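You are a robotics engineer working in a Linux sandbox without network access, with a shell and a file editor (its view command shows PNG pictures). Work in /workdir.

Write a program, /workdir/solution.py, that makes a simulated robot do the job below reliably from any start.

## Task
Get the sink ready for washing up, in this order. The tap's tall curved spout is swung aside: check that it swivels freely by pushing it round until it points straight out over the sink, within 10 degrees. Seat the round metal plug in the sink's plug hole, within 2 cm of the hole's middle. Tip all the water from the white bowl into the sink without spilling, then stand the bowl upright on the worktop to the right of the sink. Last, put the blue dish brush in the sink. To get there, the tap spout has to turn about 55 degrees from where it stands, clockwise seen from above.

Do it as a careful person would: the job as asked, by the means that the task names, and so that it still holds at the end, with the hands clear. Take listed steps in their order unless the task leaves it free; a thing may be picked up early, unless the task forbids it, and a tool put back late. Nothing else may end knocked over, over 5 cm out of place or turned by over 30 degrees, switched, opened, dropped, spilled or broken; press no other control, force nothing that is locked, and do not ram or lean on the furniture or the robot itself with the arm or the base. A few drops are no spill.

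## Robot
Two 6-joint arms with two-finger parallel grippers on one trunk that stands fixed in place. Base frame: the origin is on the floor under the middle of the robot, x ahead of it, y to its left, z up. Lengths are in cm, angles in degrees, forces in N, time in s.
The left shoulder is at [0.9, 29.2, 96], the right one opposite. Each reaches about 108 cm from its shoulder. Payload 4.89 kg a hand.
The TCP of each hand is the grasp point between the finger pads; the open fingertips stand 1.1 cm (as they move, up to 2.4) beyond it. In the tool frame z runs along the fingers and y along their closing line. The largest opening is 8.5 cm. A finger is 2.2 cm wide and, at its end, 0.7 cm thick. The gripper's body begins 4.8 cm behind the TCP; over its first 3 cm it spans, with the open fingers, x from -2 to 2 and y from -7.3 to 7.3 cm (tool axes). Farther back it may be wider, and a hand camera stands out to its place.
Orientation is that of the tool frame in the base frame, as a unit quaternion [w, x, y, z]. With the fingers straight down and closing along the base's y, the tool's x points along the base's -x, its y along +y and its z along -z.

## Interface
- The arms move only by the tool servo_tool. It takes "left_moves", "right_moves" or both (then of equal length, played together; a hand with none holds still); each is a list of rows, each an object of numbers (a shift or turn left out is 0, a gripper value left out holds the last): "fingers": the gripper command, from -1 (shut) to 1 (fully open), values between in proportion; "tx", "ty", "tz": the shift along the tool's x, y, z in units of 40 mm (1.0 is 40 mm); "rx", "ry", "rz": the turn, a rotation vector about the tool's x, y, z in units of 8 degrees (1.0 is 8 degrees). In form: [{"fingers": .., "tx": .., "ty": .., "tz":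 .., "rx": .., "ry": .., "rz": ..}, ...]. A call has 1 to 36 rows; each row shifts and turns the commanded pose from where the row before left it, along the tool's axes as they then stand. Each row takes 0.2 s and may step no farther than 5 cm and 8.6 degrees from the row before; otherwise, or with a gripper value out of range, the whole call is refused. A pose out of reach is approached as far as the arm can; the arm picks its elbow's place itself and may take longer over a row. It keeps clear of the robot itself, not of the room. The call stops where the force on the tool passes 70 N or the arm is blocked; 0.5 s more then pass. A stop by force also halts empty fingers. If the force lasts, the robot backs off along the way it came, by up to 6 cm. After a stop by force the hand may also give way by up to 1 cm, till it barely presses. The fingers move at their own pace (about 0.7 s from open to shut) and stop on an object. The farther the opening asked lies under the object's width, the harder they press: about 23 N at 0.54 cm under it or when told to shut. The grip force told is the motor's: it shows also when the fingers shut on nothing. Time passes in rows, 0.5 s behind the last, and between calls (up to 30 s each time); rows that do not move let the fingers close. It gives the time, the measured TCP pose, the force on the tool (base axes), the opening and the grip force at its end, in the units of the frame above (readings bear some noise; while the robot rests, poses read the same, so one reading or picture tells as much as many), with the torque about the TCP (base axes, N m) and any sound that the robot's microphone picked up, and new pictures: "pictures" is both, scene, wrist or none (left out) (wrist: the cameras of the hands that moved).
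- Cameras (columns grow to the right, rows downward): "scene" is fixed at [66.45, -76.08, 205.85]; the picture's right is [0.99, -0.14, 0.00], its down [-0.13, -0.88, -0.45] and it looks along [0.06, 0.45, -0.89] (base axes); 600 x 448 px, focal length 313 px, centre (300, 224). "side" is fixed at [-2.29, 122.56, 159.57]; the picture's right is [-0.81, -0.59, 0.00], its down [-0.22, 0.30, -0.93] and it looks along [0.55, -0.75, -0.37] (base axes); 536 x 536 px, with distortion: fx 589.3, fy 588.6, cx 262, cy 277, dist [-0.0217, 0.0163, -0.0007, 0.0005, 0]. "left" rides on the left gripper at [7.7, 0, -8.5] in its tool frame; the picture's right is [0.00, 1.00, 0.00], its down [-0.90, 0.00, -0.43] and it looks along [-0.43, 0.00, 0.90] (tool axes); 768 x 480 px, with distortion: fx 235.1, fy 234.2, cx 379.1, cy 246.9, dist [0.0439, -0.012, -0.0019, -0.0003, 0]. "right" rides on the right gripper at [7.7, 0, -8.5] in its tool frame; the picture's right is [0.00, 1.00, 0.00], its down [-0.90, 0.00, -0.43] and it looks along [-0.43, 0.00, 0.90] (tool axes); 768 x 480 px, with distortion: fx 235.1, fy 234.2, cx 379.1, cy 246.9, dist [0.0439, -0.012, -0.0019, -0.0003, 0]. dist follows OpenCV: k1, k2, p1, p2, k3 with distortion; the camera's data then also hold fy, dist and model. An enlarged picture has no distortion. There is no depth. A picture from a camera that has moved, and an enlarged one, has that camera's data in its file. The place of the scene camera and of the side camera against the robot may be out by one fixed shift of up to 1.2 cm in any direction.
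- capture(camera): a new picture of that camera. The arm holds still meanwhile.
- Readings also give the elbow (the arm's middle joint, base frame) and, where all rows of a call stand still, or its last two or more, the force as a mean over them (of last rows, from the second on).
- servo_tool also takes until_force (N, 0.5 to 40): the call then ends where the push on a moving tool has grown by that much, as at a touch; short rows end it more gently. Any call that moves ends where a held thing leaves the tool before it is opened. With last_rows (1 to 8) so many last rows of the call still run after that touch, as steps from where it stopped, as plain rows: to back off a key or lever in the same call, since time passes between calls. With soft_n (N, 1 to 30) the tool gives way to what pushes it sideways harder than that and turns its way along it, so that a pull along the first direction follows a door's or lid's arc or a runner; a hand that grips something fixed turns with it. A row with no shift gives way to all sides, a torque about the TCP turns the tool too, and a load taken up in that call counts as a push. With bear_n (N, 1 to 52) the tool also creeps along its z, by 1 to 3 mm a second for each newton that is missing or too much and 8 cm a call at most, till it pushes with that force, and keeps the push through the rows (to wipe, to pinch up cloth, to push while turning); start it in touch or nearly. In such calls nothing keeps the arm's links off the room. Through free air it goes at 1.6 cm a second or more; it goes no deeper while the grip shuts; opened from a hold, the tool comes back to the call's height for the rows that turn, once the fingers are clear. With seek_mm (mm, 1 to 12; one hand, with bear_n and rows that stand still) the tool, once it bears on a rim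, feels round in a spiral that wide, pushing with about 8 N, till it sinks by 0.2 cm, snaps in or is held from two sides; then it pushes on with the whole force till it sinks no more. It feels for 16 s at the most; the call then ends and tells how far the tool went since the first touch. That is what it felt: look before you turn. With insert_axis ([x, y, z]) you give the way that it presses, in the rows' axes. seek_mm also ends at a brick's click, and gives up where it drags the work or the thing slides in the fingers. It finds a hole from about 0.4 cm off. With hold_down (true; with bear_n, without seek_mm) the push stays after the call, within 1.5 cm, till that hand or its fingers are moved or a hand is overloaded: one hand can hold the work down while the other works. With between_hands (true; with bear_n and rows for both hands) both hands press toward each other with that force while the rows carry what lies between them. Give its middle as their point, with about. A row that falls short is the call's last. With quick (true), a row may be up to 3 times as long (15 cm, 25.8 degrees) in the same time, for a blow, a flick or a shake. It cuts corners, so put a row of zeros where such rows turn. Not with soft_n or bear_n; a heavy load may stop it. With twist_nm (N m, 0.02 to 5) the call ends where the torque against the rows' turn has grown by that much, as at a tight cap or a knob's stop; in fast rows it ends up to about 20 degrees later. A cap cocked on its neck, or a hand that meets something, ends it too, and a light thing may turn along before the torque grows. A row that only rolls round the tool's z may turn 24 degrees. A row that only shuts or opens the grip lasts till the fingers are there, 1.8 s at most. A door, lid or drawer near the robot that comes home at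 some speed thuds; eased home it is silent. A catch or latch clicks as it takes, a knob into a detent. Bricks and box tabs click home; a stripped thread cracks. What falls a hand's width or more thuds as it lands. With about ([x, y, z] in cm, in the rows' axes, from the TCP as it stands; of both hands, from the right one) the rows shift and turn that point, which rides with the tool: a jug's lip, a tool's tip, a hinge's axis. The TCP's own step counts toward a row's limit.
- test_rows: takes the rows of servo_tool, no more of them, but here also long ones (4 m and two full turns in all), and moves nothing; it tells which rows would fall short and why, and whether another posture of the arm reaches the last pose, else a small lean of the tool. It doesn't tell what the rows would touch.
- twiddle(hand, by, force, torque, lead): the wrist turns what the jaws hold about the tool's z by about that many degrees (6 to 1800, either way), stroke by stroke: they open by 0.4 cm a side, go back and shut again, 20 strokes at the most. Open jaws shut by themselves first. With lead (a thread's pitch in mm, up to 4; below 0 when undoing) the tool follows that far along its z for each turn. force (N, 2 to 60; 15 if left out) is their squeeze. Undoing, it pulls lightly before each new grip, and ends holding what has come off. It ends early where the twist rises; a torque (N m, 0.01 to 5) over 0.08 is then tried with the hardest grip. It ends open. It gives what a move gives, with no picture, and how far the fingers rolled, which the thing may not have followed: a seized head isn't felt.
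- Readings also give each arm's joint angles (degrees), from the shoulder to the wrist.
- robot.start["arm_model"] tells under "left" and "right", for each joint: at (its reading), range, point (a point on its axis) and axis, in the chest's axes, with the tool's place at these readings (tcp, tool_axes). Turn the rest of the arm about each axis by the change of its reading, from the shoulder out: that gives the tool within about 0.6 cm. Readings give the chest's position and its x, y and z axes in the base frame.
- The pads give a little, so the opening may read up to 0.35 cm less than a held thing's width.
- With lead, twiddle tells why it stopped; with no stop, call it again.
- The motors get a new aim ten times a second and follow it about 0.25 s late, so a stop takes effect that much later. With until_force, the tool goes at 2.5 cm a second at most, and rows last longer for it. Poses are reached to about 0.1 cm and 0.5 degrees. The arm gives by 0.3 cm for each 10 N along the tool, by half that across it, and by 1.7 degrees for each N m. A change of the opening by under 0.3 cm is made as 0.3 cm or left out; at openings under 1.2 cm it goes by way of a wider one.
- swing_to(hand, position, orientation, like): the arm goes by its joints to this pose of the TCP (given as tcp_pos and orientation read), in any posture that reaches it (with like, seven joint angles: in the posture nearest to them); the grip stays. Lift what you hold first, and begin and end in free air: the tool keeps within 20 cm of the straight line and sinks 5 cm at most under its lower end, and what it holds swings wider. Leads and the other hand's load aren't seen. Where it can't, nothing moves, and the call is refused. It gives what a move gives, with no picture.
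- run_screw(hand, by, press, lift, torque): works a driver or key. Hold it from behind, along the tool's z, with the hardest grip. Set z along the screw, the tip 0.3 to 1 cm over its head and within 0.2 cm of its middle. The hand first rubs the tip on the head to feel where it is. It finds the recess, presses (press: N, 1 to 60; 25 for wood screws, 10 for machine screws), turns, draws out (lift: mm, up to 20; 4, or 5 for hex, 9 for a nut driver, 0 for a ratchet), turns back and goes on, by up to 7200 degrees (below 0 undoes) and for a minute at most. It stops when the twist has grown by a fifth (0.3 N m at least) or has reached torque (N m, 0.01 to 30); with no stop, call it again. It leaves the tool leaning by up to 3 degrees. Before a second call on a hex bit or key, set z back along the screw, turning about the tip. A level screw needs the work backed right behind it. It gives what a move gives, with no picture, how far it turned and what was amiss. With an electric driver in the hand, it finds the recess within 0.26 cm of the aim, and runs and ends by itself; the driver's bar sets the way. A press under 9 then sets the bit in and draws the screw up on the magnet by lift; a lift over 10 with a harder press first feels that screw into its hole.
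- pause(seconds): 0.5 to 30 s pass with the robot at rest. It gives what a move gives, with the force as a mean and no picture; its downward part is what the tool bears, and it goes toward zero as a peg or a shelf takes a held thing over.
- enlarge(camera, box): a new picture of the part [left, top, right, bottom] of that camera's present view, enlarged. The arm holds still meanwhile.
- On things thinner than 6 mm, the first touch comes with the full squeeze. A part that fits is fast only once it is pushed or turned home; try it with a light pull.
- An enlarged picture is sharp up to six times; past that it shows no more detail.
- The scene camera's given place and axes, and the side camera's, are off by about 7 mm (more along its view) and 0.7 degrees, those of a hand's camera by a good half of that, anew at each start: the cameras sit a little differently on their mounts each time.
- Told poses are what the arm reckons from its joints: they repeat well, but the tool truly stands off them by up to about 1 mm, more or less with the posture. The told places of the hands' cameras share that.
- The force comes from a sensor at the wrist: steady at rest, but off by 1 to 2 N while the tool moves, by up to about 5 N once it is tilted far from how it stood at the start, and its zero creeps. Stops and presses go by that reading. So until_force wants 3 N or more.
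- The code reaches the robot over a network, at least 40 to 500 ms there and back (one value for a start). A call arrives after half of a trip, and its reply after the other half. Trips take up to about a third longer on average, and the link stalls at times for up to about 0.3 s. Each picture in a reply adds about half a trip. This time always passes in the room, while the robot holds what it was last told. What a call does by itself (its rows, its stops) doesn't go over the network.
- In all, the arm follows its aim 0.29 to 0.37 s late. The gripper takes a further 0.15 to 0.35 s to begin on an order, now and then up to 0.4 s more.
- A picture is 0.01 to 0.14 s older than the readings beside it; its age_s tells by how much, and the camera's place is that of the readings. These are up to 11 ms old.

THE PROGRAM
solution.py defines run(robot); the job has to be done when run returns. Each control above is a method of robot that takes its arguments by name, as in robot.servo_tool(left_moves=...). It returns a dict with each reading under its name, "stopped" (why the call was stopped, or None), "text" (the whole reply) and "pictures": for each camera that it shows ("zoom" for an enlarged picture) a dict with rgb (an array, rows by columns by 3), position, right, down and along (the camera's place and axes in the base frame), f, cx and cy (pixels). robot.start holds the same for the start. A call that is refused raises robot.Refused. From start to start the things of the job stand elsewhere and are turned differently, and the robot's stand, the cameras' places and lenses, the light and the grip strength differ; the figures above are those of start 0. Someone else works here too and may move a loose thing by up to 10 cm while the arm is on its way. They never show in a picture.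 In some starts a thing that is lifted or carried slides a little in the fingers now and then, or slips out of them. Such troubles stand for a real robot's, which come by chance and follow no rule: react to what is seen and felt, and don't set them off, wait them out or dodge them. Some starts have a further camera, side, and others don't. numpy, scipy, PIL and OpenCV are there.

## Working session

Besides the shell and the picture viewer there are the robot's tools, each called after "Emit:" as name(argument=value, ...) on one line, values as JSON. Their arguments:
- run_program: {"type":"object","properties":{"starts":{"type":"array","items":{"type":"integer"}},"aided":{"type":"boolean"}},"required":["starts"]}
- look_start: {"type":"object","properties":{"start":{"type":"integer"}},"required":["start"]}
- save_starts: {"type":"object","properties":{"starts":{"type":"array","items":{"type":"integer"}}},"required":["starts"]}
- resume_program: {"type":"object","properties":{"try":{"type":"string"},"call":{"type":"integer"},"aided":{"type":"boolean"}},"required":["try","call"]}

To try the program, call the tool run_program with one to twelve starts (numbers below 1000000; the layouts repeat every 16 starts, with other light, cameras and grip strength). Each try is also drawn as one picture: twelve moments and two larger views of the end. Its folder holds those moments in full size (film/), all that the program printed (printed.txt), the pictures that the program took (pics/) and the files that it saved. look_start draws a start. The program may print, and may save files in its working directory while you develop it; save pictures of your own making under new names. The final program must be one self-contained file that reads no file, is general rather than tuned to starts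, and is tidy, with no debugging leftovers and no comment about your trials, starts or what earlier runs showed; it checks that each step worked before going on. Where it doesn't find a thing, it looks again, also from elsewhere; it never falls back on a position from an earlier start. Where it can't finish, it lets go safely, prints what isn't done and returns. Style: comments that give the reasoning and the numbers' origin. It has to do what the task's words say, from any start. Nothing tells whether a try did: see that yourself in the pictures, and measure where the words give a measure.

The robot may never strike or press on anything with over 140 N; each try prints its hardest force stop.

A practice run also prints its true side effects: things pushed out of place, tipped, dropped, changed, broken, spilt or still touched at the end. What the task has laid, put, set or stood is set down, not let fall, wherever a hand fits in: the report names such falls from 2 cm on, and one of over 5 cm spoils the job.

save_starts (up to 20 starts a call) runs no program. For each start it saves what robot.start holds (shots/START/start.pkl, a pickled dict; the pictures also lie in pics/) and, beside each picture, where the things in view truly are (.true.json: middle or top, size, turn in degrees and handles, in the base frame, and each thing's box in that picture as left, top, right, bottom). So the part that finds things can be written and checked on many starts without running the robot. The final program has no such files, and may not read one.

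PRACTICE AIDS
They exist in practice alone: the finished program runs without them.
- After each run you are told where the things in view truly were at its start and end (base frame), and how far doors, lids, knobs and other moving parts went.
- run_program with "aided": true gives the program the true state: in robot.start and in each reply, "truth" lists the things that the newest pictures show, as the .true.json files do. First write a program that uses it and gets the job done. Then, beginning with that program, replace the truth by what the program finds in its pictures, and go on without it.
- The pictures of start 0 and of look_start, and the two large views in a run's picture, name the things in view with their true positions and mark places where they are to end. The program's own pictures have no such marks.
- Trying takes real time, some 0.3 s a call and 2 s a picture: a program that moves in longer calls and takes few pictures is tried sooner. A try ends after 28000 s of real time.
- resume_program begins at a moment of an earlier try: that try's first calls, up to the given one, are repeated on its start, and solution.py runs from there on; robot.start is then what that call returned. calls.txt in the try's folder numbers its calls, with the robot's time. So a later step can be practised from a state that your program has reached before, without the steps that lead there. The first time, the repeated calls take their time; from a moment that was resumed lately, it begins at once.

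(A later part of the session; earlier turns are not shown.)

```bash
cd /workdir && cat src/c_vision.py
```

```text
# --------------------------------------------------------------------------------------------
# Seeing. Each thing's outline is projected into a hand camera's picture, and the place is
# sought at which the contrast across that outline is highest.
# --------------------------------------------------------------------------------------------

PLACE_STEP = 0.4     # of the grid of places that is searched: the width of the bowl's rim


class View:
    """One picture of a hand camera. Colours are kept as logarithms, so that a difference is a
    contrast whatever the exposure, and a colour cast only adds a constant."""

    def __init__(self, picture, camera):
        self.camera = camera
        self.focal = np.array([picture["f"], picture.get("fy", picture["f"])])
        self.middle = np.array([picture["cx"], picture["cy"]])
        self.dist = picture.get("dist", np.zeros(5))
        logs = np.log(picture["rgb"].astype(np.float32) + 6.0)
        self.light = cv2.GaussianBlur(logs.mean(2), (0, 0), 0.7)
        red, green, blue = np.moveaxis(cv2.GaussianBlur(logs, (0, 0), 1.2), 2, 0)
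        self.blue, self.green = blue - red, green - (red + blue) / 2

    def hide(self, balls):
        """Blanks what these balls (rows of x, y, z, radius) cover."""
        rows, columns = np.indices(self.light.shape)
        rays = unit(np.dstack([(np.dstack([columns, rows]) - self.middle) / self.focal,
                               np.ones(rows.shape)]))
        for ball in balls:
            centre = (ball[:3] - self.camera.p) @ self.camera.R
            covered = rays @ centre > np.sqrt(max(centre @ centre - ball[3] ** 2, 0.0))
            for image in (self.light, self.blue, self.green):
                image[covered] = np.nan

    def pixels(self, points):
        q = (points - self.camera.p) @ self.camera.R
        # Beyond 68 degrees off the axis the lens model folds back; that is off the picture.
        ahead = q[..., 2] > 0.4 * np.hypot(q[..., 0], q[..., 1])
        depth = np.where(ahead, q[..., 2], 1.0)
        x, y = q[..., 0] / depth, q[..., 1] / depth
        k1, k2, p1, p2, k3 = self.dist
        r2 = x * x + y * y
        grow = 1 + r2 * (k1 + r2 * (k2 + r2 * k3))
        bent = np.stack([x * grow + 2 * p1 * x * y + p2 * (r2 + 2 * x * x),
                         y * grow + 2 * p2 * x * y + p1 * (r2 + 2 * y * y)], -1)
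        return np.where(ahead[..., None], bent * self.focal + self.middle, -9.0)

    def sample(self, image, points):
        """The image's values at these points; NaN where they aren't in sight."""
        where = np.moveaxis(self.pixels(points)[..., ::-1], -1, 0)
        return ndimage.map_coordinates(image, where, order=1, cval=np.nan)

    def step(self, points, across, image=None):
        """How much the image (by default the light) rises over these points in this way."""
        image = self.light if image is None else image
        return self.sample(image, points + across) - self.sample(image, points - across)


def vote(evidence, clear):
    """The share of an outline (the last axis) that has its evidence, from -1 to 1.

    Evidence over `clear` counts no more, so that one strong edge doesn't outweigh the rest. Up
    to a third of the outline may be out of sight without loss."""
    seen = np.maximum(np.isfinite(evidence).sum(-1), evidence.shape[-1] * 2 / 3)
    return np.nansum(np.tanh(evidence / clear), -1) / seen


def grid(start, spans, steps):
    counts = [round(span / step) if step else 0 for span, step in zip(spans, steps)]
    lines = [s + np.arange(-n, n + 1) * step for s, n, step in zip(start, counts, steps)]
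    return np.stack(np.meshgrid(*lines, indexing="ij"), -1).reshape(-1, len(lines))


def search(score, candidates, steps, rounds=4):
    """The best of the candidates, refined on ever finer grids, and its score.

    `score` takes rows of parameters and how fine the grid is (1 at first)."""
    steps, fine = np.array(steps, float), 1.0
    for _ in range(rounds + 1):
        scores = np.concatenate([score(part, fine) for part in
                                 np.array_split(candidates, len(candidates) // 2000 + 1)])
        best = candidates[np.argmax(scores)]
        fine /= 2
        candidates = grid(best, 2 * fine * steps, fine * steps)
    return best, float(scores.max())


def camera_shift(view, tool):
    """How far the camera truly sits from its told place, in the tool frame, or None.

    The open fingers are 12 cm from it, where 0.4 cm of mounting error make 8 pixels and the
    0.4 degrees of tilt only 1.6. The pads are 2.2 cm wide with corners of 0.5 cm radius, and
    their faces stand 8.58 cm apart."""
    half, tip = 8.58 / 2, tip_reach(FULL_GAP)
    edges = ([((-1.1, half, z), (-0.6, -0.8, 0)) for z in np.linspace(-2.4, 0.3, 8)]
             + [((x, half, tip), (0, -0.85, 0.5)) for x in np.linspace(-0.5, 0.5, 5)]
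             + [((1.01, y, tip - 0.21), (0.82, 0, 0.58)) for y in np.linspace(4.4, 4.85, 6)])
    points, across = np.swapaxes(np.concatenate([edges, np.array(edges) * [1, -1, 1]]), 0, 1)

    def score(shifts, fine):
        places = tool.p + (points - shifts[:, None]) @ tool.R.T
        return vote(view.step(places, max(0.3 * fine, 0.07) * across @ tool.R.T), 0.6)

    shift, quality = search(score, grid([0] * 3, [1.5] * 3, [0.25] * 3), [0.25] * 3)
    return shift if quality > 0.35 else None


def sink_outline():
    """Points on the edges of the white worktop (round the flange, at the front and at the
    wall), and at each the way onto the worktop."""
    along, far = np.linspace(-0.85, 0.85, 16), np.linspace(30, 60, 6)
    edges = [((s * FLANGE_U, a * FLANGE_V, 0), s * X) for s in (-1, 1) for a in along[::2]]
    edges += [((a * FLANGE_U, s * FLANGE_V, 0), s * Y) for s in (-1, 1) for a in along]
    edges += [((FRONT_U, a * 60, 0), X) for a in along]
    edges += [((WALL_U, s * v, 0), -X) for s in (-1, 1) for v in far]
    return np.swapaxes(np.array(edges, float), 0, 1)


def placed(points, rows):
    """The points of a thing's own frame at each row of x, y, z, yaw."""
    ahead = heading(rows[:, 3])[:, None]
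    return (rows[:, None, :3] + points[:, :1] * ahead + points[:, 1:2] * np.cross(Z, ahead)
            + points[:, 2:3] * Z)


def find_sink(view):
    """The sink's frame, or None. All that borders on the worktop is darker than it."""
    points, onto = sink_outline()

    def score(rows, fine):
        width = max(1.5 * fine, 0.3) * onto
        return vote(view.sample(view.light, placed(points + width, rows))
                    - view.sample(view.light, placed(points - width, rows)), 0.3)

    # Anywhere before the robot within its reach, and roughly facing it.
    steps = [1.5, 2.0, 2.0, 3.0]
    best, quality = search(score, grid([85, 10, USUAL_TOP, 0], [24, 40, 6, 12], steps), steps)
    return upright(best[:3], best[3]) if quality > 0.55 else None


def ring(count=40):
    return heading(np.arange(count) * 360.0 / count)


def find_hole(view, kitchen):
    """The plug hole's middle, by the black seal in it; None if that doesn't show."""
    rays, floor = ring(), kitchen.hole()

    def score(rows, fine):
        light = [view.sample(view.light, rows[:, None] + (SEAL_R + off) * rays)
                 for off in (-1.1, 0.0, 1.2)]
        return vote(np.minimum(light[0], light[2]) - light[1], 1.0)

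    steps = [0.3, 0.3, 0.0]
    best, quality = search(score, grid(floor, [3, 3, 0], steps), steps, 3)
    return best if quality > 0.3 else None


def is_black(view, points, around):
    """The seal is 1.5 or more darker than the steel `around` it, chrome seldom 0.9."""
    return view.sample(view.light, points) < np.nanmedian(view.sample(view.light, around)) - 0.9


def seal_share(view, hole):
    """How much of the seal's ring shows: a sixth with the plug 1 cm off, near half at 2 cm."""
    return float(is_black(view, hole + SEAL_R * ring(), hole + 6.0 * ring()).mean())


def find_spout(views, kitchen):
    """The spout's angle, or None. Chrome mirrors everything, so the evidence is an edge of either
    sign on both sides of the tube, with a plain background next to it."""
    bend, radius = np.radians(np.linspace(50, 180, 20)), SPOUT_REACH / 2
    out = np.r_[radius * (1 - np.cos(bend)), np.full(4, SPOUT_REACH)]
    up = np.r_[SPOUT_BEND_W + radius * np.sin(bend),
               np.linspace(SPOUT_BEND_W - 1, SPOUT_TIP_W + 0.5, 4)]
    angles, foot = np.arange(-100.0, 100.1, 0.5), kitchen.at(TAP_U, 0)
    tube = foot + out[:, None] * kitchen.spout_way(angles)[:, None] + up[:, None] * Z
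    riser = foot + np.arange(0, SPOUT_BEND_W + 3)[:, None] * Z
    total = np.zeros(len(angles))
    for view in views:
        sight = unit(tube - view.camera.p)
        across = unit(np.cross(np.gradient(tube, axis=1), sight))
        sides, beside = ([np.abs(view.step(tube + s * r * across, 0.3 * across)) for s in (-1, 1)]
                         for r in (SPOUT_TUBE, SPOUT_TUBE + 0.9))
        evidence = (np.tanh(np.minimum(*sides) / 0.1) + np.tanh(sum(sides) / 0.4)
                    - np.tanh(sum(beside) / 0.4))
        # The riser's edges would pass for the spout's.
        apart = np.linalg.norm(sight[:, :, None] - unit(riser - view.camera.p), axis=-1).min(-1)
        evidence[apart * np.linalg.norm(riser[-1] - view.camera.p) < 2.0] = np.nan
        total += vote(evidence, 1.5) / len(views)
    return float(angles[np.argmax(total)]) if total.max() > 0.35 else None


def best_place(score, places, least, sized=False):
    """The best of these places, which lie on one level, as a frame; None below `least`.

    With `sized`, the thing's height is fitted too, by its size in the picture."""
    if not len(places):
        return None
    best, quality = search(lambda rows, fine: score(rows[:, None], fine), places,
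                           [PLACE_STEP, PLACE_STEP, PLACE_STEP if sized else 0.0], 3)
    return upright(best, 0.0) if quality > least else None


def plug_edge(view, middles, fine, image=None):
    """How much the image rises outward over the edge of the plug's disc."""
    rays = ring()
    return view.step(middles + PLUG_R * rays + PLUG_EDGE_H * Z, max(0.35 * fine, 0.15) * rays, image)


def find_plug(view, places):
    """The plug on the worktop: a round edge, with the tone of steel inside it.

    In the hand's shadow the worktop is as dark as steel, but it stays the bluer of the two."""
    images = view.light, view.blue, view.green
    worktop = [np.nanmedian(view.sample(image, places)) for image in images]

    def score(middles, fine):
        edge = (vote(np.abs(plug_edge(view, middles, fine)), 0.15)
                + vote(plug_edge(view, middles, fine, view.blue), 0.06)) / 2
        light, blue, green = (view.sample(image, middles + 2.2 * ring(12) + 0.6 * Z) - tone
                              for image, tone in zip(images, worktop))
        # Steel is 0.3 to 0.9 darker than the lit worktop, 0.25 less blue and hardly greener.
        steel = (np.abs(light + 0.6) < 0.45) & (np.abs(blue + 0.3) < 0.25) & (np.abs(green) < 0.13)
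        return edge * np.minimum(1.0, 2 * steel.mean(-1))

    return best_place(score, places, 0.62)


def find_sunk_plug(view, places):
    """The plug on the sink's floor: a round edge of either sign, with no black seal inside it.

    From over 42 cm away the seal blurs, and the empty hole looks like the plug."""
    places = places[np.linalg.norm(places - view.camera.p, axis=1) < 42.0]
    inside = np.concatenate([r * ring(16) for r in (1.5, 2.1, 2.7)]) + 0.3 * Z

    def score(middles, fine):
        black = is_black(view, middles + inside, places[::7]).mean(-1)
        return vote(np.abs(plug_edge(view, middles, fine)), 0.15) - 2 * black

    return best_place(score, places, 0.66)


def find_bowl(view, places):
    """White on white, only the bowl's rim shows: a line 0.4 cm wide, lighter than both sides."""
    rays = ring(48)

    def score(middles, fine):
        rim = middles + (BOWL_R - 0.15) * rays + BOWL_H * Z
        across = unit(np.cross(np.cross(Z, rays), rim - view.camera.p))
        light = [view.sample(view.light, rim + off * across)
                 for off in (-0.4 - 0.3 * fine, -0.25 * fine, 0.0, 0.25 * fine, 0.4 + 0.3 * fine)]
        line = np.max(light[1:4], 0)
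        return vote(line - np.maximum(light[0], light[4]) + 0.01, 0.05)

    return best_place(score, places, 0.4, sized=True)


def water_share(view, bowl):
    """The share of the bowl's inside that has the water's teal tint, seen from above.

    The tint is greener against red than the dry wall under the rim, by about 0.15."""
    inside = grid([0, 0, 2.0], [8, 8, 0], [0.5, 0.5, 0])
    inside = inside[np.hypot(inside[:, 0], inside[:, 1]) < 8.0]
    teal = view.green + view.blue / 2
    dry = np.nanmedian(view.sample(teal, bowl.p + 8.9 * ring() + 7.5 * Z))
    return float(np.mean(view.sample(teal, bowl.p + inside) > dry + 0.08))


def brush_outline():
    """Points on the edge of the brush's blue, and the outward way at each, in its frame."""
    x = np.linspace(-11.5, 7.0, 12)
    spine = np.c_[x, 0 * x, brush_height(x)]
    head = np.array([BRUSH_HEAD_X, 0, BRUSH_HEAD_H])
    rays = heading(np.linspace(-135, 135, 16))
    points = [spine + s * brush_half_width(x)[:, None] * Y for s in (-1, 1)]
    outward = [np.tile(s * Y, (len(x), 1)) for s in (-1, 1)]
    return (np.concatenate(points + [head + BRUSH_HEAD_R * rays, [[-12.4, 0, 0.8]] * 3]),
            np.concatenate(outward + [rays, [-X] * 3]))


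def find_brush(view, places):
    """The brush's frame, with x toward its head, or None."""
    points, outward = brush_outline()
    blue = view.sample(view.blue, places + 2.2 * Z)
    if not np.isfinite(blue).any():
        return None
    places = places[blue > np.nanmedian(blue) + 0.3][::3]
    if not len(places):
        return None

    def score(rows, fine):
        width = max(1.0 * fine, 0.4) * outward
        return vote(view.sample(view.blue, placed(points - width, rows))
                    - view.sample(view.blue, placed(points + width, rows)), 0.4)

    yaws = np.arange(0, 360, 5.0)
    candidates = np.c_[np.repeat(places, len(yaws), 0), np.tile(yaws, len(places))]
    best, quality = search(score, candidates, [0.8, 0.8, 0.0, 5.0])
    return upright(best[:3], best[3]) if quality > 0.6 else None


def find_bottle(view, places):
    """The washing-up liquid: dark at the foot and over its label, and green above that."""
    def score(middles, fine):
        toward = unit((view.camera.p - middles) * [1, 1, 0])
        aside = np.cross(Z, toward)
        front = middles + BOTTLE_R * toward
        dark = [view.sample(view.light, front + toward)
                - view.sample(view.light, front + h * Z + s * aside)
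                for h in (0.6, 1.8, 12.0, 13.0) for s in (-1, 1)]
        green = [view.sample(view.green, middles + h * Z + s * aside)
                 - view.sample(view.green, front + toward)
                 for h in (16.0, 17.5) for s in (-1, 1)]
        return vote(np.hstack([np.hstack(dark) - 0.7, 3 * (np.hstack(green) - 0.12)]), 0.5)

    return best_place(score, places, 0.45)


def find_clutter(view, places):
    """Those places that aren't seen to be bare worktop, apart from what blue covers.

    Shadows and steel only make the white warmer; cloth, sponge and bottle shift its green."""
    green, blue = (view.sample(image, places) for image in (view.green, view.blue))
    coloured = np.abs(green - np.nanmedian(green)) > 0.13
    return places[np.isnan(green) | (coloured & (blue < np.nanmedian(blue) + 0.25))]
```

```bash
cd /workdir && cat src/d_hand.py src/e_job.py
```

```text
# --------------------------------------------------------------------------------------------
# Moving
# --------------------------------------------------------------------------------------------

ROOMY = 3.5      # slack beyond which more is of no use: the models are good to about 1.5 cm
TIGHT = 0.7      # slack under which a path isn't taken


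class Upset(Exception):
    """A move met something, or lost what it carried; the step is to be taken up anew."""


class Hand:
    """One arm with its gripper and its camera."""

    def __init__(self, robot, name):
        self.robot, self.name = robot, name
        self.arm = Arm(robot.start, name)
        self.readings = robot.start
        self.aim = self.pose()       # rows go on from the commanded pose, not the measured one
        self.shifts = []             # of the camera from its told place, as measured so far
        self.load = None             # balls round what it carries, in the tool frame

    def pose(self):
        w, x, y, z = self.readings[self.name + "_orientation"]
        return Pose(np.array(self.readings[self.name + "_tcp_pos"], float),
                    Rotation.from_quat([x, y, z, w]).as_matrix())

    def gap(self):
        return self.readings[self.name + "_finger_gap"]

    def holds(self):
        """The motor presses, and the fingers aren't shut on nothing."""
        return self.readings[self.name + "_gripper_force"] > 4.0 and self.gap() > 0.4

    def send(self, rows, **how):
        """Plays the rows; tells whether they were cut short."""
        self.readings = self.robot.servo_tool(**{self.name + "_moves": rows}, **how)
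        pose = self.pose()
        off = np.linalg.norm(pose.p - self.aim.p)
        askew = np.degrees(Rotation.from_matrix(pose.R @ self.aim.R.T).magnitude())
        short = bool(self.readings["stopped"]) or off > 1.5 or askew > 5.0
        if short or off > 0.3 or askew > 1.0:
            self.aim = pose
        return short

    def follow(self, path, touch=None):
        """Goes through the path's poses; tells whether it was stopped on the way."""
        poses = list(map(Pose, *path))
        while poses:
            steps = [compose(invert(a), b) for a, b in zip([self.aim] + poses, poses[:CALL_ROWS])]
            rows = np.array([[*step.p / 4.0, *Rotation.from_matrix(step.R).as_rotvec(True) / 8.0]
                             for step in steps])
            if len(poses) > CALL_ROWS:
                # The arm halts between calls: let that be where it is slow anyway.
                speed = np.linalg.norm(rows, axis=1)
                rows = rows[:np.flatnonzero(speed < speed[4:].min() + 0.1)[-1] + 1]
            self.aim, poses = poses[len(rows) - 1], poses[len(rows):]
            rows = [dict(zip(("tx", "ty", "tz", "rx", "ry", "rz"), row)) for row in rows.tolist()]
            if self.send(rows, **({"until_force": touch} if touch else {})):
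                return True
        return False

    def move(self, path):
        """Through free air."""
        if self.follow(path):
            raise Upset(f"the {self.name} hand was stopped: {self.readings['stopped']}")

    def go(self, pose, step=3.0):
        self.move(leg(self.aim, pose, step=step, eased=True))

    def feel(self, pose, force, step):
        """Straight toward the pose, to the first touch; tells whether there was one.

        The stop takes 0.25 s and the arm gives 0.3 cm for 10 N, so rows of 0.2 cm (1 cm/s) add
        about 8 N to the force asked."""
        return self.follow(leg(self.aim, pose, step=step), force)

    def grip(self, gap):
        self.send([{"fingers": min(1.0, 2 * gap / FULL_GAP - 1)}])

    def wait(self, seconds):
        """Tells the mean upward force on the tool meanwhile."""
        self.readings = self.robot.pause(seconds=seconds)
        return self.readings[self.name + "_mean force"][2]

    def look(self):
        picture = self.robot.capture(camera=self.name)["pictures"][self.name]
        told = Pose(np.array(picture["position"], float),
                    np.array([picture[key] for key in ("right", "down", "along")], float).T)
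        view, tool = View(picture, told), self.pose()
        if self.gap() > FULL_GAP - 0.1 and len(self.shifts) < 7:
            shift = camera_shift(view, tool)
            self.shifts += [] if shift is None else [shift]
        if self.shifts:
            view.camera = shifted(told, tool.R @ np.median(self.shifts, 0))
        balls = hand_balls(self.gap())[:9]
        view.hide(np.c_[tool.p + balls[:, :3] @ tool.R.T, balls[:, 3] + 0.3])
        return view


def over_rim(kitchen, pose):
    """The pose drawn back along the fingers till it is clear of the basin, if it is in it."""
    depth = kitchen.top + 8.0 - pose.p[2]
    return backed(pose, depth / -pose.R[2, 2]) if depth > 9.0 else pose


def route(kitchen, hand, goal, step=4.0, swing=8.0, anchor=np.zeros(3)):
    """The shortest of a few ways to the goal that has room: straight, or lifted on the way and,
    if need be, drawn toward the robot."""
    start, end = over_rim(kitchen, hand.aim), over_rim(kitchen, goal)
    how = dict(step=step, swing=swing, anchor=anchor, eased=True)

    def slack(path):
        return kitchen.slack(hand.arm, path, hand.gap(), hand.load)

    def lifted(pose, w, u):
        q = kitchen.local(pose.p)
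        return Pose(kitchen.at(min(q[0], u), q[1], max(q[2], w)), pose.R)

    # No way has more room than its ends.
    wanted = min(ROOMY, slack(leg(start, start)) - 0.3, slack(leg(end, end)) - 0.3)
    best, most = None, -np.inf
    for u, w in itertools.product((np.inf, -18.0, -30.0), (0.0, 12.0, 20.0, 28.0, 36.0)):
        a, b = lifted(start, w, u), lifted(end, w, u)
        spin = Rotation.from_matrix(b.R @ a.R.T).magnitude()
        for long_way in (False, True)[:1 + (spin > 0.5)]:
            path = joined([leg(start, a, **how), leg(a, b, long_way=long_way, **how),
                           leg(b, end, **how)])
            room = slack(path)
            if room > most:
                best, most = path, room
            if most >= wanted:
                break
        if most >= wanted:
            break
    if most < min(TIGHT, wanted - 0.5):
        raise Trouble(f"the {hand.name} hand has no free way")
    return joined([leg(hand.aim, start, **how), best, leg(end, goal, **how)])
# --------------------------------------------------------------------------------------------
# The three things that are carried. A hold is the tool's pose in the thing's frame.
# --------------------------------------------------------------------------------------------

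def plug_hold(lean):
    """The pads round the knob, whose middle lies 0.85 cm from their tips: that leaves the tips
    0.5 cm over the disc. The tool leans in the plane of the pads, which keeps the plug level."""
    R = tool_axes(0, lean, 0)
    return Pose(KNOB_H * Z - (tip_reach(2 * KNOB_R) - 0.85) * R[:, 2], R)


def brush_hold(yaw, lean):
    """Across the thick part of the handle, with the tips 0.7 cm over the ground."""
    R = tool_axes(yaw, lean, yaw)
    tips = np.array([-3.5, 0, 0.7 + 0.6 * abs(np.sin(np.radians(lean)))])
    return Pose(tips - tip_reach(2.3) * R[:, 2], R)


def bowl_holds(lean, depth, aside):
    """Astride the wall at the bowl's -x, with the camera to one side or the other. The rim lies
    `depth` behind the TCP, and `aside` from it toward the finger that is in the bowl."""
    z, inward = turn(Y, -lean) @ -Z, turn(Y, -lean) @ X
    tcp = np.array([0.2 - BOWL_R, 0, BOWL_H]) + depth * z - aside * inward
    return [Pose(tcp, np.array([x, np.cross(z, x), z]).T) for x in (-Y, Y)]


def plug_solids(frame):
    return [Solid(frame.p, frame.p, PLUG_R, 0.8), Solid(frame.p, frame.p, KNOB_R, 2.7)]


def bowl_solids(frame):
    return [Solid(frame.p, frame.p, BOWL_R, BOWL_H)]


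def brush_solids(frame):
    tail, middle, head = (frame.p + x * frame.R[:, 0] for x in (-11.5, -2.0, BRUSH_HEAD_X))
    return [Solid(tail, middle, 1.2, 2.8), Solid(middle, head, 1.0, 3.9),
            Solid(head, head, 2.7, 3.9)]


# round: it looks the same from all sides; hover: how far back along the fingers the last look is
# taken; open_gap: with which the fingers come and go; shut_gap: to which they are told to close;
# held: the range of gaps that a good hold gives.
Thing = namedtuple(
    "Thing", "name find find_sunk solids balls holds round hover open_gap shut_gap held")

PLUG = Thing("plug", find_plug, find_sunk_plug, plug_solids, plug_balls(),
             [plug_hold(lean) for lean in (0, 10, -10, 18, -18, 26, 34, 40)],
             True, 8.0, 4.4, 0.0, (1.3, 2.5))
BRUSH = Thing("brush", find_brush, find_brush, brush_solids, brush_balls(),
              [brush_hold(yaw, lean) for lean in (0, 12, -12, 24, -24) for yaw in (0, 180)],
              False, 10.0, 5.0, 0.0, (1.1, 3.0))
# With the rim near the palm, the inner finger curls round the wall. That holds the bowl at any
# tilt, but a weak grip bears only about 0.8 N m so: the empty bowl makes 0.5, the full one 1.
BOWL = Thing("bowl", find_bowl, None, bowl_solids, bowl_balls(), bowl_holds(39, 4.1, 1.3),
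             True, 10.0, 5.0, 0.0, (1.0, 3.0))
# So the full bowl is hooked instead: its rim catches behind the inner pad (2.3 cm behind the TCP)
# and its belly lies on the outer fingertip. The jaws close to 0.4 cm under that span, as a strong
# grip would else tip the bowl back. Its own weight wedges it, up to a tilt of about 55 degrees.
FULL_BOWL = BOWL._replace(holds=bowl_holds(64, 2.9, 2.15), open_gap=6.5, shut_gap=3.6,
                          held=(3.6, 4.6))

LIFT = 3.5       # how far a thing is lifted straight up, and from how high it is felt down
TRIES = 8        # for each step

Way = namedtuple("Way", "thing hand hold start goal room")


def lookout(thing, hold):
    """The tool's pose for the last look, in the thing's frame: back along the fingers, and raised
    if they lean by over 40 degrees, since from lower down the bowl's rim closes to a line."""
    lean = np.degrees(np.arccos(-hold.R[2, 2]))
    return compose(Pose(np.zeros(3), turn(Y, max(lean - 40.0, 0.0))), backed(hold, thing.hover))


def turned(place):
    """A round thing at this place, turned every way."""
    return [upright(place, yaw) for yaw in range(0, 360, 15)]


# --------------------------------------------------------------------------------------------
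# Finding, picking and placing
# --------------------------------------------------------------------------------------------

class Worker:
    """Both hands at the sink. One works at a time, while the other waits at its side."""

    def __init__(self, robot):
        self.left, self.right = Hand(robot, "left"), Hand(robot, "right")
        self.kitchen = None
        self.seen = {}           # each thing's frame, as long as it is known
        self.clutter = None      # the places right of the sink that aren't bare
        self.busy = None         # the hand that is out over the worktop
        self.under_way = None    # the way of the thing that it carries

    # ---- moving about ----

    def parked(self, hand):
        """At the height and reach that the hands start with, out at the arm's own side."""
        return Pose(np.array([35.0, -56.0 * hand.arm.side, 126.0]), tool_axes(0))

    def park(self):
        if self.busy is not None:
            self.busy.move(route(self.kitchen, self.busy, self.parked(self.busy)))
            self.busy = None

    def travel(self, hand, goal, **how):
        if self.busy is not hand:
            self.park()
            self.busy = hand
        hand.move(route(self.kitchen, hand, goal, **how))

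    def slack(self, hand, poses, gap, **how):
        return self.kitchen.slack(hand.arm, through(poses, step=5.0), gap, **how)

    def look_from(self, hand, u, v, w, yaw=0.0, lean=10.0):
        self.travel(hand, Pose(self.kitchen.at(u, v, w), tool_axes(yaw, lean, yaw)))
        return hand.look()

    # ---- finding ----

    def survey(self):
        """Finds the sink, and what else shows in the same picture."""
        for hand in (self.left, self.right):
            hand.grip(FULL_GAP)
        self.right.go(self.parked(self.right), step=4.0)
        # 37 cm over a worktop, the wide lens takes in all of it that the arms reach.
        for x, y in ((62.0, 20.0), (55.0, 0.0), (55.0, 40.0)):
            self.left.go(Pose(np.array([x, y, USUAL_TOP + 37]), tool_axes(0, 8, 0)), step=4.0)
            view = self.left.look()
            frame = find_sink(view)
            if frame is not None:
                break
        else:
            raise Trouble("the sink isn't in sight")
        self.kitchen, self.busy = Kitchen(frame), self.left
        for thing in (BOWL, PLUG, BRUSH):
            self.spot(thing, view)
        self.spot_bottle(view)

    def survey_right(self):
        """Looks over the worktop to the right of the sink."""
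        view = self.look_from(self.right, -27, -50, 39, lean=12)
        self.spot_bottle(view)
        self.clutter = find_clutter(view, self.kitchen.places(self.kitchen.at(-8, -50), 40)[0])
        return view

    def spot_bottle(self, view):
        bottle = find_bottle(view, self.kitchen.places()[0])
        if bottle is not None:
            self.kitchen.solids["bottle"] = [Solid(bottle.p, bottle.p, BOTTLE_R + 0.5, BOTTLE_H)]

    def note(self, thing, frame):
        self.seen[thing.name] = frame
        self.kitchen.solids[thing.name] = [] if frame is None else thing.solids(frame)
        return frame

    def spot(self, thing, view, near=None):
        """Seeks the thing in this view, and notes where it is if it shows.

        From a place `near` which it was, it may have been moved by up to 10 cm."""
        worktop, floor = self.kitchen.places(near, 14.0)
        frame = thing.find(view, worktop)
        if frame is None and thing.find_sunk:
            frame = thing.find_sunk(view, self.kitchen.floor_in_sight(view.camera.p, floor))
        return frame and self.note(thing, frame)

    def where(self, thing):
        """Where the thing was last seen; if that isn't known, it is sought."""
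        if self.seen.get(thing.name) is not None:
            return self.seen[thing.name]
        stations = [(self.left, -22, 0, 30), (self.right, -27, -50, 39), (self.left, -27, 45, 37),
                    (self.right, -18, -30, 32), (self.right, -18, -66, 32),
                    (self.left, -22, -20, 30), (self.left, -18, 62, 32), (self.left, -9, 0, 4)]
        for hand, u, v, w in sorted(stations, key=lambda station: station[0] is not self.busy):
            frame = self.spot(thing, self.look_from(hand, u, v, w))
            if frame is not None:
                return frame
        raise Trouble(f"the {thing.name} isn't to be found")

    # ---- choosing a way ----

    def room_at(self, places, apart_from):
        """How far each place is from the clutter, the other things and the worktop's edges."""
        q = self.kitchen.local(places)
        flange = np.hypot(np.maximum(np.abs(q[:, 0]) - FLANGE_U, 0),
                          np.maximum(np.abs(q[:, 1]) - FLANGE_V, 0))
        return np.min([KDTree(self.clutter).query(places)[0], flange, q[:, 0] - FRONT_U,
                       self.kitchen.distance(places, ["spout", apart_from])], 0)

    def free_places(self, thing, us, vs, needed, ample):
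        """Those of these places on the worktop that have room, the best first. A centimetre of
        room is worth ten of nearness to the left arm, which has to reach them all."""
        places = np.array([self.kitchen.at(u, v) for u in us for v in vs])
        room = np.minimum(self.room_at(places, thing.name), ample)
        order = np.argsort(0.1 * np.linalg.norm(places - self.left.arm.base, axis=1) - room)
        return [places[i] for i in order if room[i] > needed]

    def grasp_room(self, hand, thing, frame, hold):
        """The slack of coming to the thing at this frame, and of leaving it there."""
        grasp = compose(frame, hold)
        hover = backed(grasp, thing.hover)
        room = self.slack(hand, [hover, grasp], thing.open_gap, ignore=[thing.name], landing=True)
        if room < TIGHT:
            return room
        look = compose(frame, lookout(thing, hold))
        return min(room, self.slack(hand, [over_rim(self.kitchen, look), look, hover], FULL_GAP))

    def load_room(self, hand, thing, frame, hold):
        """The slack of lifting the thing from this frame, or of lowering it there."""
        grasp = compose(frame, hold)
        above = shifted(grasp, LIFT * Z)
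        return self.slack(hand, [over_rim(self.kitchen, above), above, grasp], thing.held[1],
                          load=carried(thing.balls, hold), ignore=[thing.name], landing=True)

    def best_frame(self, hand, thing, frames, hold, lying=False):
        """The first of the frames that is roomy, else the roomiest, and its slack."""
        if thing.round:
            # The wrist is least twisted, and the reach longest, with the hand facing outward.
            frames = sorted(frames, key=lambda frame: abs(wrap(
                bearing(frame.R[:, 0]) - hand.arm.outward(frame.p))))
        best, most = None, -np.inf
        for frame in frames:
            room = self.grasp_room(hand, thing, frame, hold)
            if room > most and not lying:
                room = min(room, self.load_room(hand, thing, frame, hold))
            if room > most:
                best, most = frame, room
            if most >= ROOMY:
                break
        return best, min(most, ROOMY)

    def best_way(self, hand, thing, frame, goals):
        """How this hand best takes the thing from its frame to one of the goals, or None."""
        starts = turned(frame.p) if thing.round else [frame]
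        best, needed = None, TIGHT
        for hold in thing.holds:
            start, room = self.best_frame(hand, thing, starts, hold, lying=True)
            if room > needed:
                goal, goal_room = self.best_frame(hand, thing, goals, hold)
                if min(room, goal_room) > needed:
                    best = Way(thing, hand, hold, start, goal, min(room, goal_room))
                    needed = best.room + 0.7     # later holds lean more, so have to be worth it
        return best

    def relay(self, thing, frame, stops, goals):
        """The best way to a stop from which the left hand can take the thing on to its goal."""
        best, most = None, -np.inf
        for stop in stops:
            onward = self.best_way(self.left, thing, stop[0], goals)
            if onward is None or onward.room <= most or level_distance(stop[0].p, frame.p) < 3:
                continue
            for hand in (self.right, self.left):
                way = self.best_way(hand, thing, frame, stop)
                if way is not None and min(way.room, onward.room) > most + 0.5:
                    best, most = way, min(way.room, onward.room)
            if most > 2.5:
                break
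        return best

    # ---- picking and placing ----

    def pick(self, way):
        """Takes the thing and lifts it."""
        thing, hand, start = way.thing, way.hand, way.start
        self.travel(hand, compose(start, lookout(thing, way.hold)))
        frame = self.spot(thing, hand.look(), start.p)
        if frame is None:
            self.note(thing, None)
            raise Upset(f"the {thing.name} isn't where it was")
        frame = Pose(frame.p, start.R) if thing.round else frame
        if np.linalg.norm(frame.p - start.p) > 1.5 or frame.R[:, 0] @ start.R[:, 0] < 0.99:
            raise Upset(f"the {thing.name} has been moved")
        grasp = compose(frame, way.hold)
        hand.grip(thing.open_gap)
        try:
            hand.go(backed(grasp, thing.hover - 3.0))
            if hand.feel(backed(grasp, 1.5), 5.0, 0.4) or hand.feel(grasp, 5.0, 0.2):
                # A touch just short of the grasp is the ground, or the plug's disc.
                if np.linalg.norm(hand.aim.p - grasp.p) > 0.9:
                    raise Upset(f"the fingers met something on the way to the {thing.name}")
                hand.go(shifted(hand.aim, 0.3 * Z))
            hand.grip(thing.shut_gap)
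            if not (hand.holds() and thing.held[0] < hand.gap() < thing.held[1]):
                raise Upset(f"the fingers missed the {thing.name}")
        except Upset:
            self.let_go(way)
            raise
        self.note(thing, None)
        self.under_way, hand.load = way._replace(start=frame), carried(thing.balls, way.hold)
        hand.go(shifted(hand.aim, LIFT * Z), step=0.7)

    def carry(self, way, pose):
        """At half speed, turning about the thing's own middle, so that water doesn't slosh."""
        self.travel(way.hand, pose, step=2.0, swing=5.0, anchor=invert(way.hold).p)
        if not way.hand.holds():
            raise Upset(f"the {way.thing.name} slipped out of the fingers")

    def place(self, way, goal):
        """Sets the thing down by touch and leaves it. Tells what it weighed."""
        hand, pose = way.hand, compose(goal, way.hold)
        self.carry(way, shifted(pose, LIFT * Z))
        laden = hand.wait(0.5)
        if not (hand.feel(shifted(pose, 1.0 * Z), 5.0, 0.35)
                or hand.feel(shifted(pose, -2.0 * Z), 5.0, 0.2)):
            raise Upset(f"the {way.thing.name} met no ground")
        self.let_go(way)
        self.spot(way.thing, hand.look(), goal.p)
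        return hand.wait(0.5) - laden

    def let_go(self, way):
        thing, hand = way.thing, way.hand
        hand.grip(thing.open_gap)
        self.under_way = hand.load = None
        self.note(thing, None)
        hand.follow(leg(hand.aim, backed(hand.aim, thing.hover), step=1.5, eased=True))
        hand.grip(FULL_GAP)

    def shift(self, way):
        if way is None:
            raise Trouble("it is out of reach")
        self.pick(way)
        self.place(way, way.goal)

    def recover(self):
        """Empties the hand: what it still holds goes back to where it was, else straight down."""
        way = self.under_way
        if way is None:
            return
        if way.hand.holds():
            try:
                self.place(way, way.start)
            except (Trouble, Upset):
                way.hand.feel(shifted(way.hand.aim, -40.0 * Z), 5.0, 0.35)
                self.let_go(way)
        else:
            self.under_way = way.hand.load = None
            way.hand.grip(FULL_GAP)
            self.spot(way.thing, way.hand.look())

    def insist(self, check, action):
        """Acts till the check says that the outcome holds."""
        for _ in range(TRIES):
            try:
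                if check():
                    return
                action()
            except Upset as upset:
                print("Taking it up anew:", upset)
                self.recover()
        if not check():
            raise Trouble(f"it didn't come right in {TRIES} tries")
```

```bash
cd /workdir && cat src/f_steps.py src/z_debug.py
```

```text
# --------------------------------------------------------------------------------------------
# The job: for each step a check, and an action for as long as the check fails
# --------------------------------------------------------------------------------------------

class Job(Worker):
    def __init__(self, robot):
        super().__init__(robot)
        self.hole_found = False
        self.stand = None        # where the bowl is to stand in the end
        self.weight = np.inf     # of the bowl, when it was last set down
        self.tipped = False      # whether it has been tipped right over

    # ---- the spout ----

    def spout_is_straight(self):
        """Measured from two sides, as from one the spout looks alike at two angles."""
        views = []
        for v, yaw in ((26, -38), (-4, 0), (12, -18)):
            views.append(self.look_from(self.left, -16, v, 31, yaw, 70))
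            angle = find_spout(views, self.kitchen) if len(views) > 1 else None
            if angle is not None:
                self.kitchen.spout = [angle]
                return abs(angle) < 5.0      # half of what is allowed; the measure is good to 2
        raise Trouble("the spout isn't in sight")

    def push_pose(self, angle, yaw, way, grip):
        """Shut fingers, nearly level, with their flank against the piece that hangs down.

        They point along `yaw` and push clockwise if `way` is 1. The tube's middle is half a
        finger and its own radius from theirs, and `grip` beyond the TCP."""
        R = tool_axes(yaw, 75, yaw) @ turn(Z, -90 * way)
        return Pose(self.kitchen.spout_end(angle, 23.5) - R @ [-1.1 - SPOUT_TUBE, 0, grip], R)

    def best_push(self, angle):
        """The push that brings the spout nearest to straight: its hand, the pose that it starts
        from, its arc, and the pose in which it ends clear of the tube."""
        way, best, least = np.sign(angle), None, np.inf
        for hand, yaw, grip, share in itertools.product(
                (self.right, self.left), range(-60, 61, 5), (0.2, 1.0), (0.0, 0.3, 0.6)):
            angles = np.linspace(angle, share * angle, int(abs(angle) / 2) + 2)
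            # The flank has to face the way the tube goes, or the tube slides off it.
            slant = np.abs(self.kitchen.yaw + angles - yaw).max()
            if slant > 45:
                continue
            arc = [self.push_pose(a, yaw, way, grip) for a in angles]
            ready, clear = (shifted(end, 3.0 * end.R[:, 0]) for end in (arc[0], arc[-1]))
            room = self.slack(hand, [backed(ready, 10), ready, *arc[::5], arc[-1], clear,
                                     backed(clear, 10)], 0.0, ignore=["spout"])
            cost = abs(share * angle) + 0.1 * slant + 2 * grip - 2 * min(room, ROOMY)
            if room > TIGHT and cost < least:
                best, least = (hand, ready, arc, clear), cost
        if best is None:
            raise Trouble("it is out of reach")
        return best

    def push_spout(self):
        angle = self.kitchen.spout[0]
        hand, ready, arc, clear = self.best_push(angle)
        self.travel(hand, backed(ready, 10))
        hand.grip(0.0)
        hand.go(ready, step=2.0)
        self.kitchen.spout = list(np.linspace(angle, 0, 5))
        # A free spout takes under 1 N; one that resists 15 N is not to be forced.
        stuck = hand.follow(through([hand.aim, *arc], step=0.7), touch=15.0)
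        hand.go(shifted(hand.aim, clear.p - arc[-1].p), step=1.5)
        hand.go(backed(hand.aim, 10))
        hand.grip(FULL_GAP)
        if stuck:
            raise Trouble("it doesn't swivel freely")

    # ---- the plug ----

    def plug_is_seated(self):
        """From close by, with the hole in the clear between the camera and the fingertips."""
        for v in (0.0, 5.0, -5.0):
            view = self.look_from(self.left, -4, v, -4, 0, 15)
            hole = self.kitchen.hole() if self.hole_found else find_hole(view, self.kitchen)
            if hole is not None:
                # This close look tells the sink's place better than the first one did.
                self.kitchen.frame = Pose(hole + BASIN_DEPTH * Z, self.kitchen.frame.R)
                self.hole_found = True
                seated = seal_share(view, hole) < 0.2
                if seated:
                    self.note(PLUG, upright(hole, 0))
                return seated
        raise Trouble("the plug hole isn't in sight")

    def move_plug(self):
        if self.clutter is None:
            view = self.survey_right()
            self.spot(PLUG, view)
            self.spot(BRUSH, view)
        plug, seats = self.where(PLUG), turned(self.kitchen.hole())
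        way = self.best_way(self.left, PLUG, plug, seats)
        if way is None or way.room < 2.0:
            # Only the left hand reaches the hole, so the right one brings the plug over.
            stops = self.free_places(PLUG, range(-26, 1, 3), range(-33, -50, -3), PLUG_R + 0.5, 6.5)
            way = self.relay(PLUG, plug, map(turned, stops[:8]), seats) or way
        self.shift(way)

    # ---- the bowl ----

    def bowl_has_room(self):
        """Whether it has a place, all clear of the sink, that leaves the brush free to fetch."""
        brush = self.spot(BRUSH, self.survey_right()) or self.where(BRUSH)
        bowl, self.stand = self.seen.get(BOWL.name), None
        for place in self.free_places(BOWL, range(-22, 8, 3), range(-42, -62, -3),
                                      BOWL_R + 1, BOWL_R + 4)[:6]:
            self.note(BOWL, upright(place, 0))
            way = self.best_way(self.left, BRUSH, brush, self.brush_rests())
            if way is not None and way.room > 2.0:
                self.stand = place
                break
        self.note(BOWL, bowl)
        return self.stand is not None

    def pour_path(self, hold, yaw, u, v, tilts):
        """The bowl turns about its lip, which points along `yaw`. At first its foot is 3 cm over
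        the worktop; as that swings up, the lip sinks, for a shorter fall of the water."""
        poses = []
        for tilt in tilts:
            R = turn(Z, self.kitchen.yaw + yaw) @ turn(Y, tilt)
            lip = self.kitchen.at(u, v, BOWL_H + 3.0 - 0.07 * tilt)
            poses.append(compose(Pose(lip - R @ [BOWL_R, 0, BOWL_H], R), hold))
        return poses

    def best_pour(self, thing, tilt):
        """Along the basin, with the lip 8 cm or more inside its walls and before the spout."""
        best, most = None, TIGHT
        for (hold, side), u, v, yaw in itertools.product(
                zip(thing.holds, (1, -1)), (-11.0, -12.0), (8, 4, 0, -4), (90, 80, 100)):
            pour = (hold, -side * yaw, u, side * v)
            room = self.slack(self.left, self.pour_path(*pour, np.linspace(0, tilt, 11)),
                              thing.held[1], load=carried(thing.balls, hold), ignore=[thing.name])
            if min(room, ROOMY) > most + 0.3:
                best, most = pour, room
        if best is None:
            raise Trouble("there is no room to tip the bowl")
        return best

    def pour(self, thing, tilt, place):
        """Tips the bowl this far over the basin, and stands it at the place."""
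        pour = self.best_pour(thing, tilt)
        way = self.best_way(self.left, thing._replace(holds=pour[:1]), self.where(thing),
                            turned(place))
        if way is None:
            raise Trouble("the bowl is out of reach")
        self.pick(way)
        self.carry(way, self.pour_path(*pour, [0])[0])
        # At 5 degrees a second the stream stays thin; it needs 3 s more to run dry.
        self.left.move(through(self.pour_path(*pour, range(tilt + 1))))
        self.left.wait(3.0)
        self.left.move(through(self.pour_path(*pour, range(tilt, -1, -2))))
        self.weight = self.place(way, way.goal)

    def bowl_is_light(self):
        """The bowl weighs 5.7 N, and at a tilt of 38 degrees it keeps 2.7 N of water."""
        return self.weight < 9.5

    def lighten_bowl(self):
        self.pour(FULL_BOWL, 38, self.where(BOWL).p)

    def bowl_is_empty(self):
        """Seen from above, so that all of its bottom shows."""
        if not self.tipped:
            return False
        place = self.where(BOWL).p
        u, v, _ = self.kitchen.local(place)
        view = self.look_from(self.right if v < 0 else self.left, min(u - 6, -16), v, 28)
        bowl = self.spot(BOWL, view, place)
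        if bowl is None:
            self.note(BOWL, None)
            raise Upset("the bowl isn't where it was")
        return water_share(view, bowl) < 0.05

    def empty_bowl(self):
        """Its wall is level at the lip at a tilt of 78 degrees; the rest is margin."""
        self.pour(BOWL, 96, self.stand)
        self.tipped = True

    def bowl_stands_right(self):
        u, v, _ = self.kitchen.local(self.where(BOWL).p)
        return v < -FLANGE_V - BOWL_R and u > FRONT_U + BOWL_FOOT_R + 2

    def move_bowl(self):
        self.shift(self.best_way(self.left, BOWL, self.where(BOWL), turned(self.stand)))

    # ---- the brush ----

    def brush_rests(self):
        """On the floor of the basin, across it, between the plug and the front wall."""
        return [upright(self.kitchen.at(u, v, -BASIN_DEPTH), self.kitchen.yaw + yaw)
                for u in (-9.5, -8.0) for v in (0, 4, -4) for yaw in (90, -90)]

    def clear_brush(self):
        """To the strip of worktop in front of the sink, which both hands reach."""
        u = (FRONT_U - FLANGE_U) / 2 + 0.5
        stops = [[upright(self.kitchen.at(u, v), self.kitchen.yaw + yaw)]
                 for v in (-14, -19) for yaw in (90, -90)]
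        self.shift(self.relay(BRUSH, self.where(BRUSH), stops, self.brush_rests()))

    def brush_is_in(self):
        return self.where(BRUSH).p[2] < self.kitchen.top - BASIN_DEPTH / 2

    def move_brush(self):
        way = self.best_way(self.left, BRUSH, self.where(BRUSH), self.brush_rests())
        if way is None:
            self.clear_brush()
        else:
            self.shift(way)


def run(robot):
    job = Job(robot)
    spout = ("pushing the spout straight", job.spout_is_straight, job.push_spout)
    plug = ("seating the plug", job.plug_is_seated, job.move_plug)
    steps = [spout, plug,
             ("making room for the bowl", job.bowl_has_room, job.clear_brush),
             ("tipping out most of the water", job.bowl_is_light, job.lighten_bowl),
             ("tipping out the rest", job.bowl_is_empty, job.empty_bowl),
             ("standing the bowl right of the sink", job.bowl_stands_right, job.move_bowl),
             ("putting the brush in the sink", job.brush_is_in, job.move_brush),
             # The hands have since passed close to these two.
             ("checking the plug again", *plug[1:]), ("checking the spout again", *spout[1:])]
    failures = (Trouble, Upset, robot.Refused)
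    try:
        job.survey()
        while steps:
            job.insist(*steps[0][1:])
            steps.pop(0)
    except failures as failure:
        print(f"Stopped at {steps[0][0]}: {failure}.")
        print("Not done:", "; ".join(step[0] for step in steps))
    try:
        job.recover()
        job.park()
    except failures as failure:
        print("The hand isn't drawn back:", failure)


# ---- debugging (not in the final file) ----
import pickle as _pk, time as _time
np.set_printoptions(precision=2, suppress=True, linewidth=200)
_LOG = open("log.txt", "w")
def _log(*a): print(*a, file=_LOG, flush=True)
def _f(x):
    if isinstance(x, Way): return f"Way({x.thing.name} {x.hand.name} lean={np.degrees(np.arccos(-x.hold.R[2,2])):.0f} start={_f(x.start)} goal={_f(x.goal)} room={x.room:.1f})"
    if isinstance(x, Pose): return f"<{np.round(x.p,2)} {bearing(x.R[:,0]):.0f}>"
    if isinstance(x, Thing): return x.name
    if isinstance(x, Hand): return x.name
    if isinstance(x, (Kitchen, map)): return ""
    if isinstance(x, View): return f"view{getattr(x,'n','')}"
    if isinstance(x, float): return f"{x:.2f}"
    if isinstance(x, np.ndarray): return str(np.round(x, 2)) if x.size < 5 else f"array{x.shape}"
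    if isinstance(x, (list, tuple)): return "[" + ",".join(map(_f, x)) + "]" if len(x) < 5 else f"list{len(x)}"
    return str(x)
_Q = []
_search = search
def search(*a, **k):
    r = _search(*a, **k); _Q.append(round(r[1], 2)); return r
def _trace(cls, name, before=False):
    fn = getattr(cls, name) if cls else globals()[name]
    def g(*a, **k):
        args = " ".join(_f(x) for x in a[1 if cls is Job else 0:])
        if before: _log(f"> {name} {args}")
        _Q.clear(); t = _time.process_time()
        r = fn(*a, **k)
        if not before: _log(f"  {name} {args} -> {_f(r)} q={_Q} {_time.process_time()-t:.1f}s")
        return r
    setattr(cls, name, g) if cls else globals().__setitem__(name, g)
for _n in "spot spot_bottle relay best_pour spout_is_straight plug_is_seated bowl_has_room bowl_is_light bowl_is_empty bowl_stands_right brush_is_in place".split(): _trace(Job, _n)
for _n in "push_spout move_plug clear_brush lighten_bowl empty_bowl move_bowl move_brush pick place recover park".split(): _trace(Job, _n, True)
for _n in "find_sink find_hole find_spout seal_share water_share".split(): _trace(None, _n)
_N = [0]
_send, _look, _route = Hand.send, Hand.look, route
def _tr(r):
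    return " ".join(f"{t['name']}:{t.get('centre')}/{t.get('yaw', t.get('now'))}/{t.get('tilt','')}" for t in r.get("truth") or [] if t["name"] in ("plug", "dish brush", "washing-up bowl", "tap spout"))
def _s(self, rows, **how):
    aim = self.aim; r = _send(self, rows, **how); l = self.readings; n = self.name; _N[0] += 1; P = self.pose()
    extra = [x for x in l["text"].split("\n") if not x.startswith(("t:", "left", "right", "chest", "truth"))]
    _log(f"    #{_N[0]} t={l['t']:.0f} {n[0]} rows={len(rows)} {how or ''} at={np.round(P.p,1)} e={np.linalg.norm(P.p-aim.p):.2f}/{np.degrees(Rotation.from_matrix(P.R@aim.R.T).magnitude()):.1f} F={l[n+'_ft_force']} gap={self.gap()} gf={l[n+'_gripper_force']}", "SHORT" if r else "", " ".join(extra)[:160])
    return r
def _l(self):
    cap = self.robot.capture; got = {}
    class R:
        def capture(s, **k): got["r"] = cap(**k); return got["r"]
    robot, self.robot = self.robot, R()
    try: v = _look(self)
    finally: self.robot = robot
    _N[0] += 1; v.n = _N[0]
    pic = {k: x for k, x in got["r"]["pictures"][self.name].items() if k != "rgb"}
    _pk.dump(dict(pic=pic, camera=tuple(v.camera), tool=tuple(self.pose()), gap=self.gap(), truth=got["r"].get("truth"), hand=self.name, frame=tuple(_JOB[0].kitchen.frame) if _JOB[0].kitchen else None), open(f"view{v.n:03d}.pkl", "wb"))
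    _log(f"    #{v.n} look {self.name} shift={np.median(self.shifts,0) if self.shifts else None} n={len(self.shifts)}", _tr(got["r"]))
    return v
def route(kitchen, hand, goal, **how):
    t = _time.process_time(); p = _route(kitchen, hand, goal, **how)
    _log(f"    route {hand.name} rows={len(p.p)} slack={kitchen.slack(hand.arm, p, hand.gap(), hand.load):.1f} {_time.process_time()-t:.1f}s")
    return p
_wait = Hand.wait
def _w(self, s): _N[0] += 1; r = _wait(self, s); _log(f"    #{_N[0]} wait F={self.readings.get(self.name+'_mean force')} gap={self.gap()}"); return r
Hand.send, Hand.look, Hand.wait = _s, _l, _w
_JOB = []
_init = Job.__init__
def _i(self, robot): _init(self, robot); _JOB.append(self)
Job.__init__ = _i
_print = print
def print(*a, **k):
    _print(*a, **k)
    if "file" not in k: _print("!!", *a, file=_LOG, flush=True)
```

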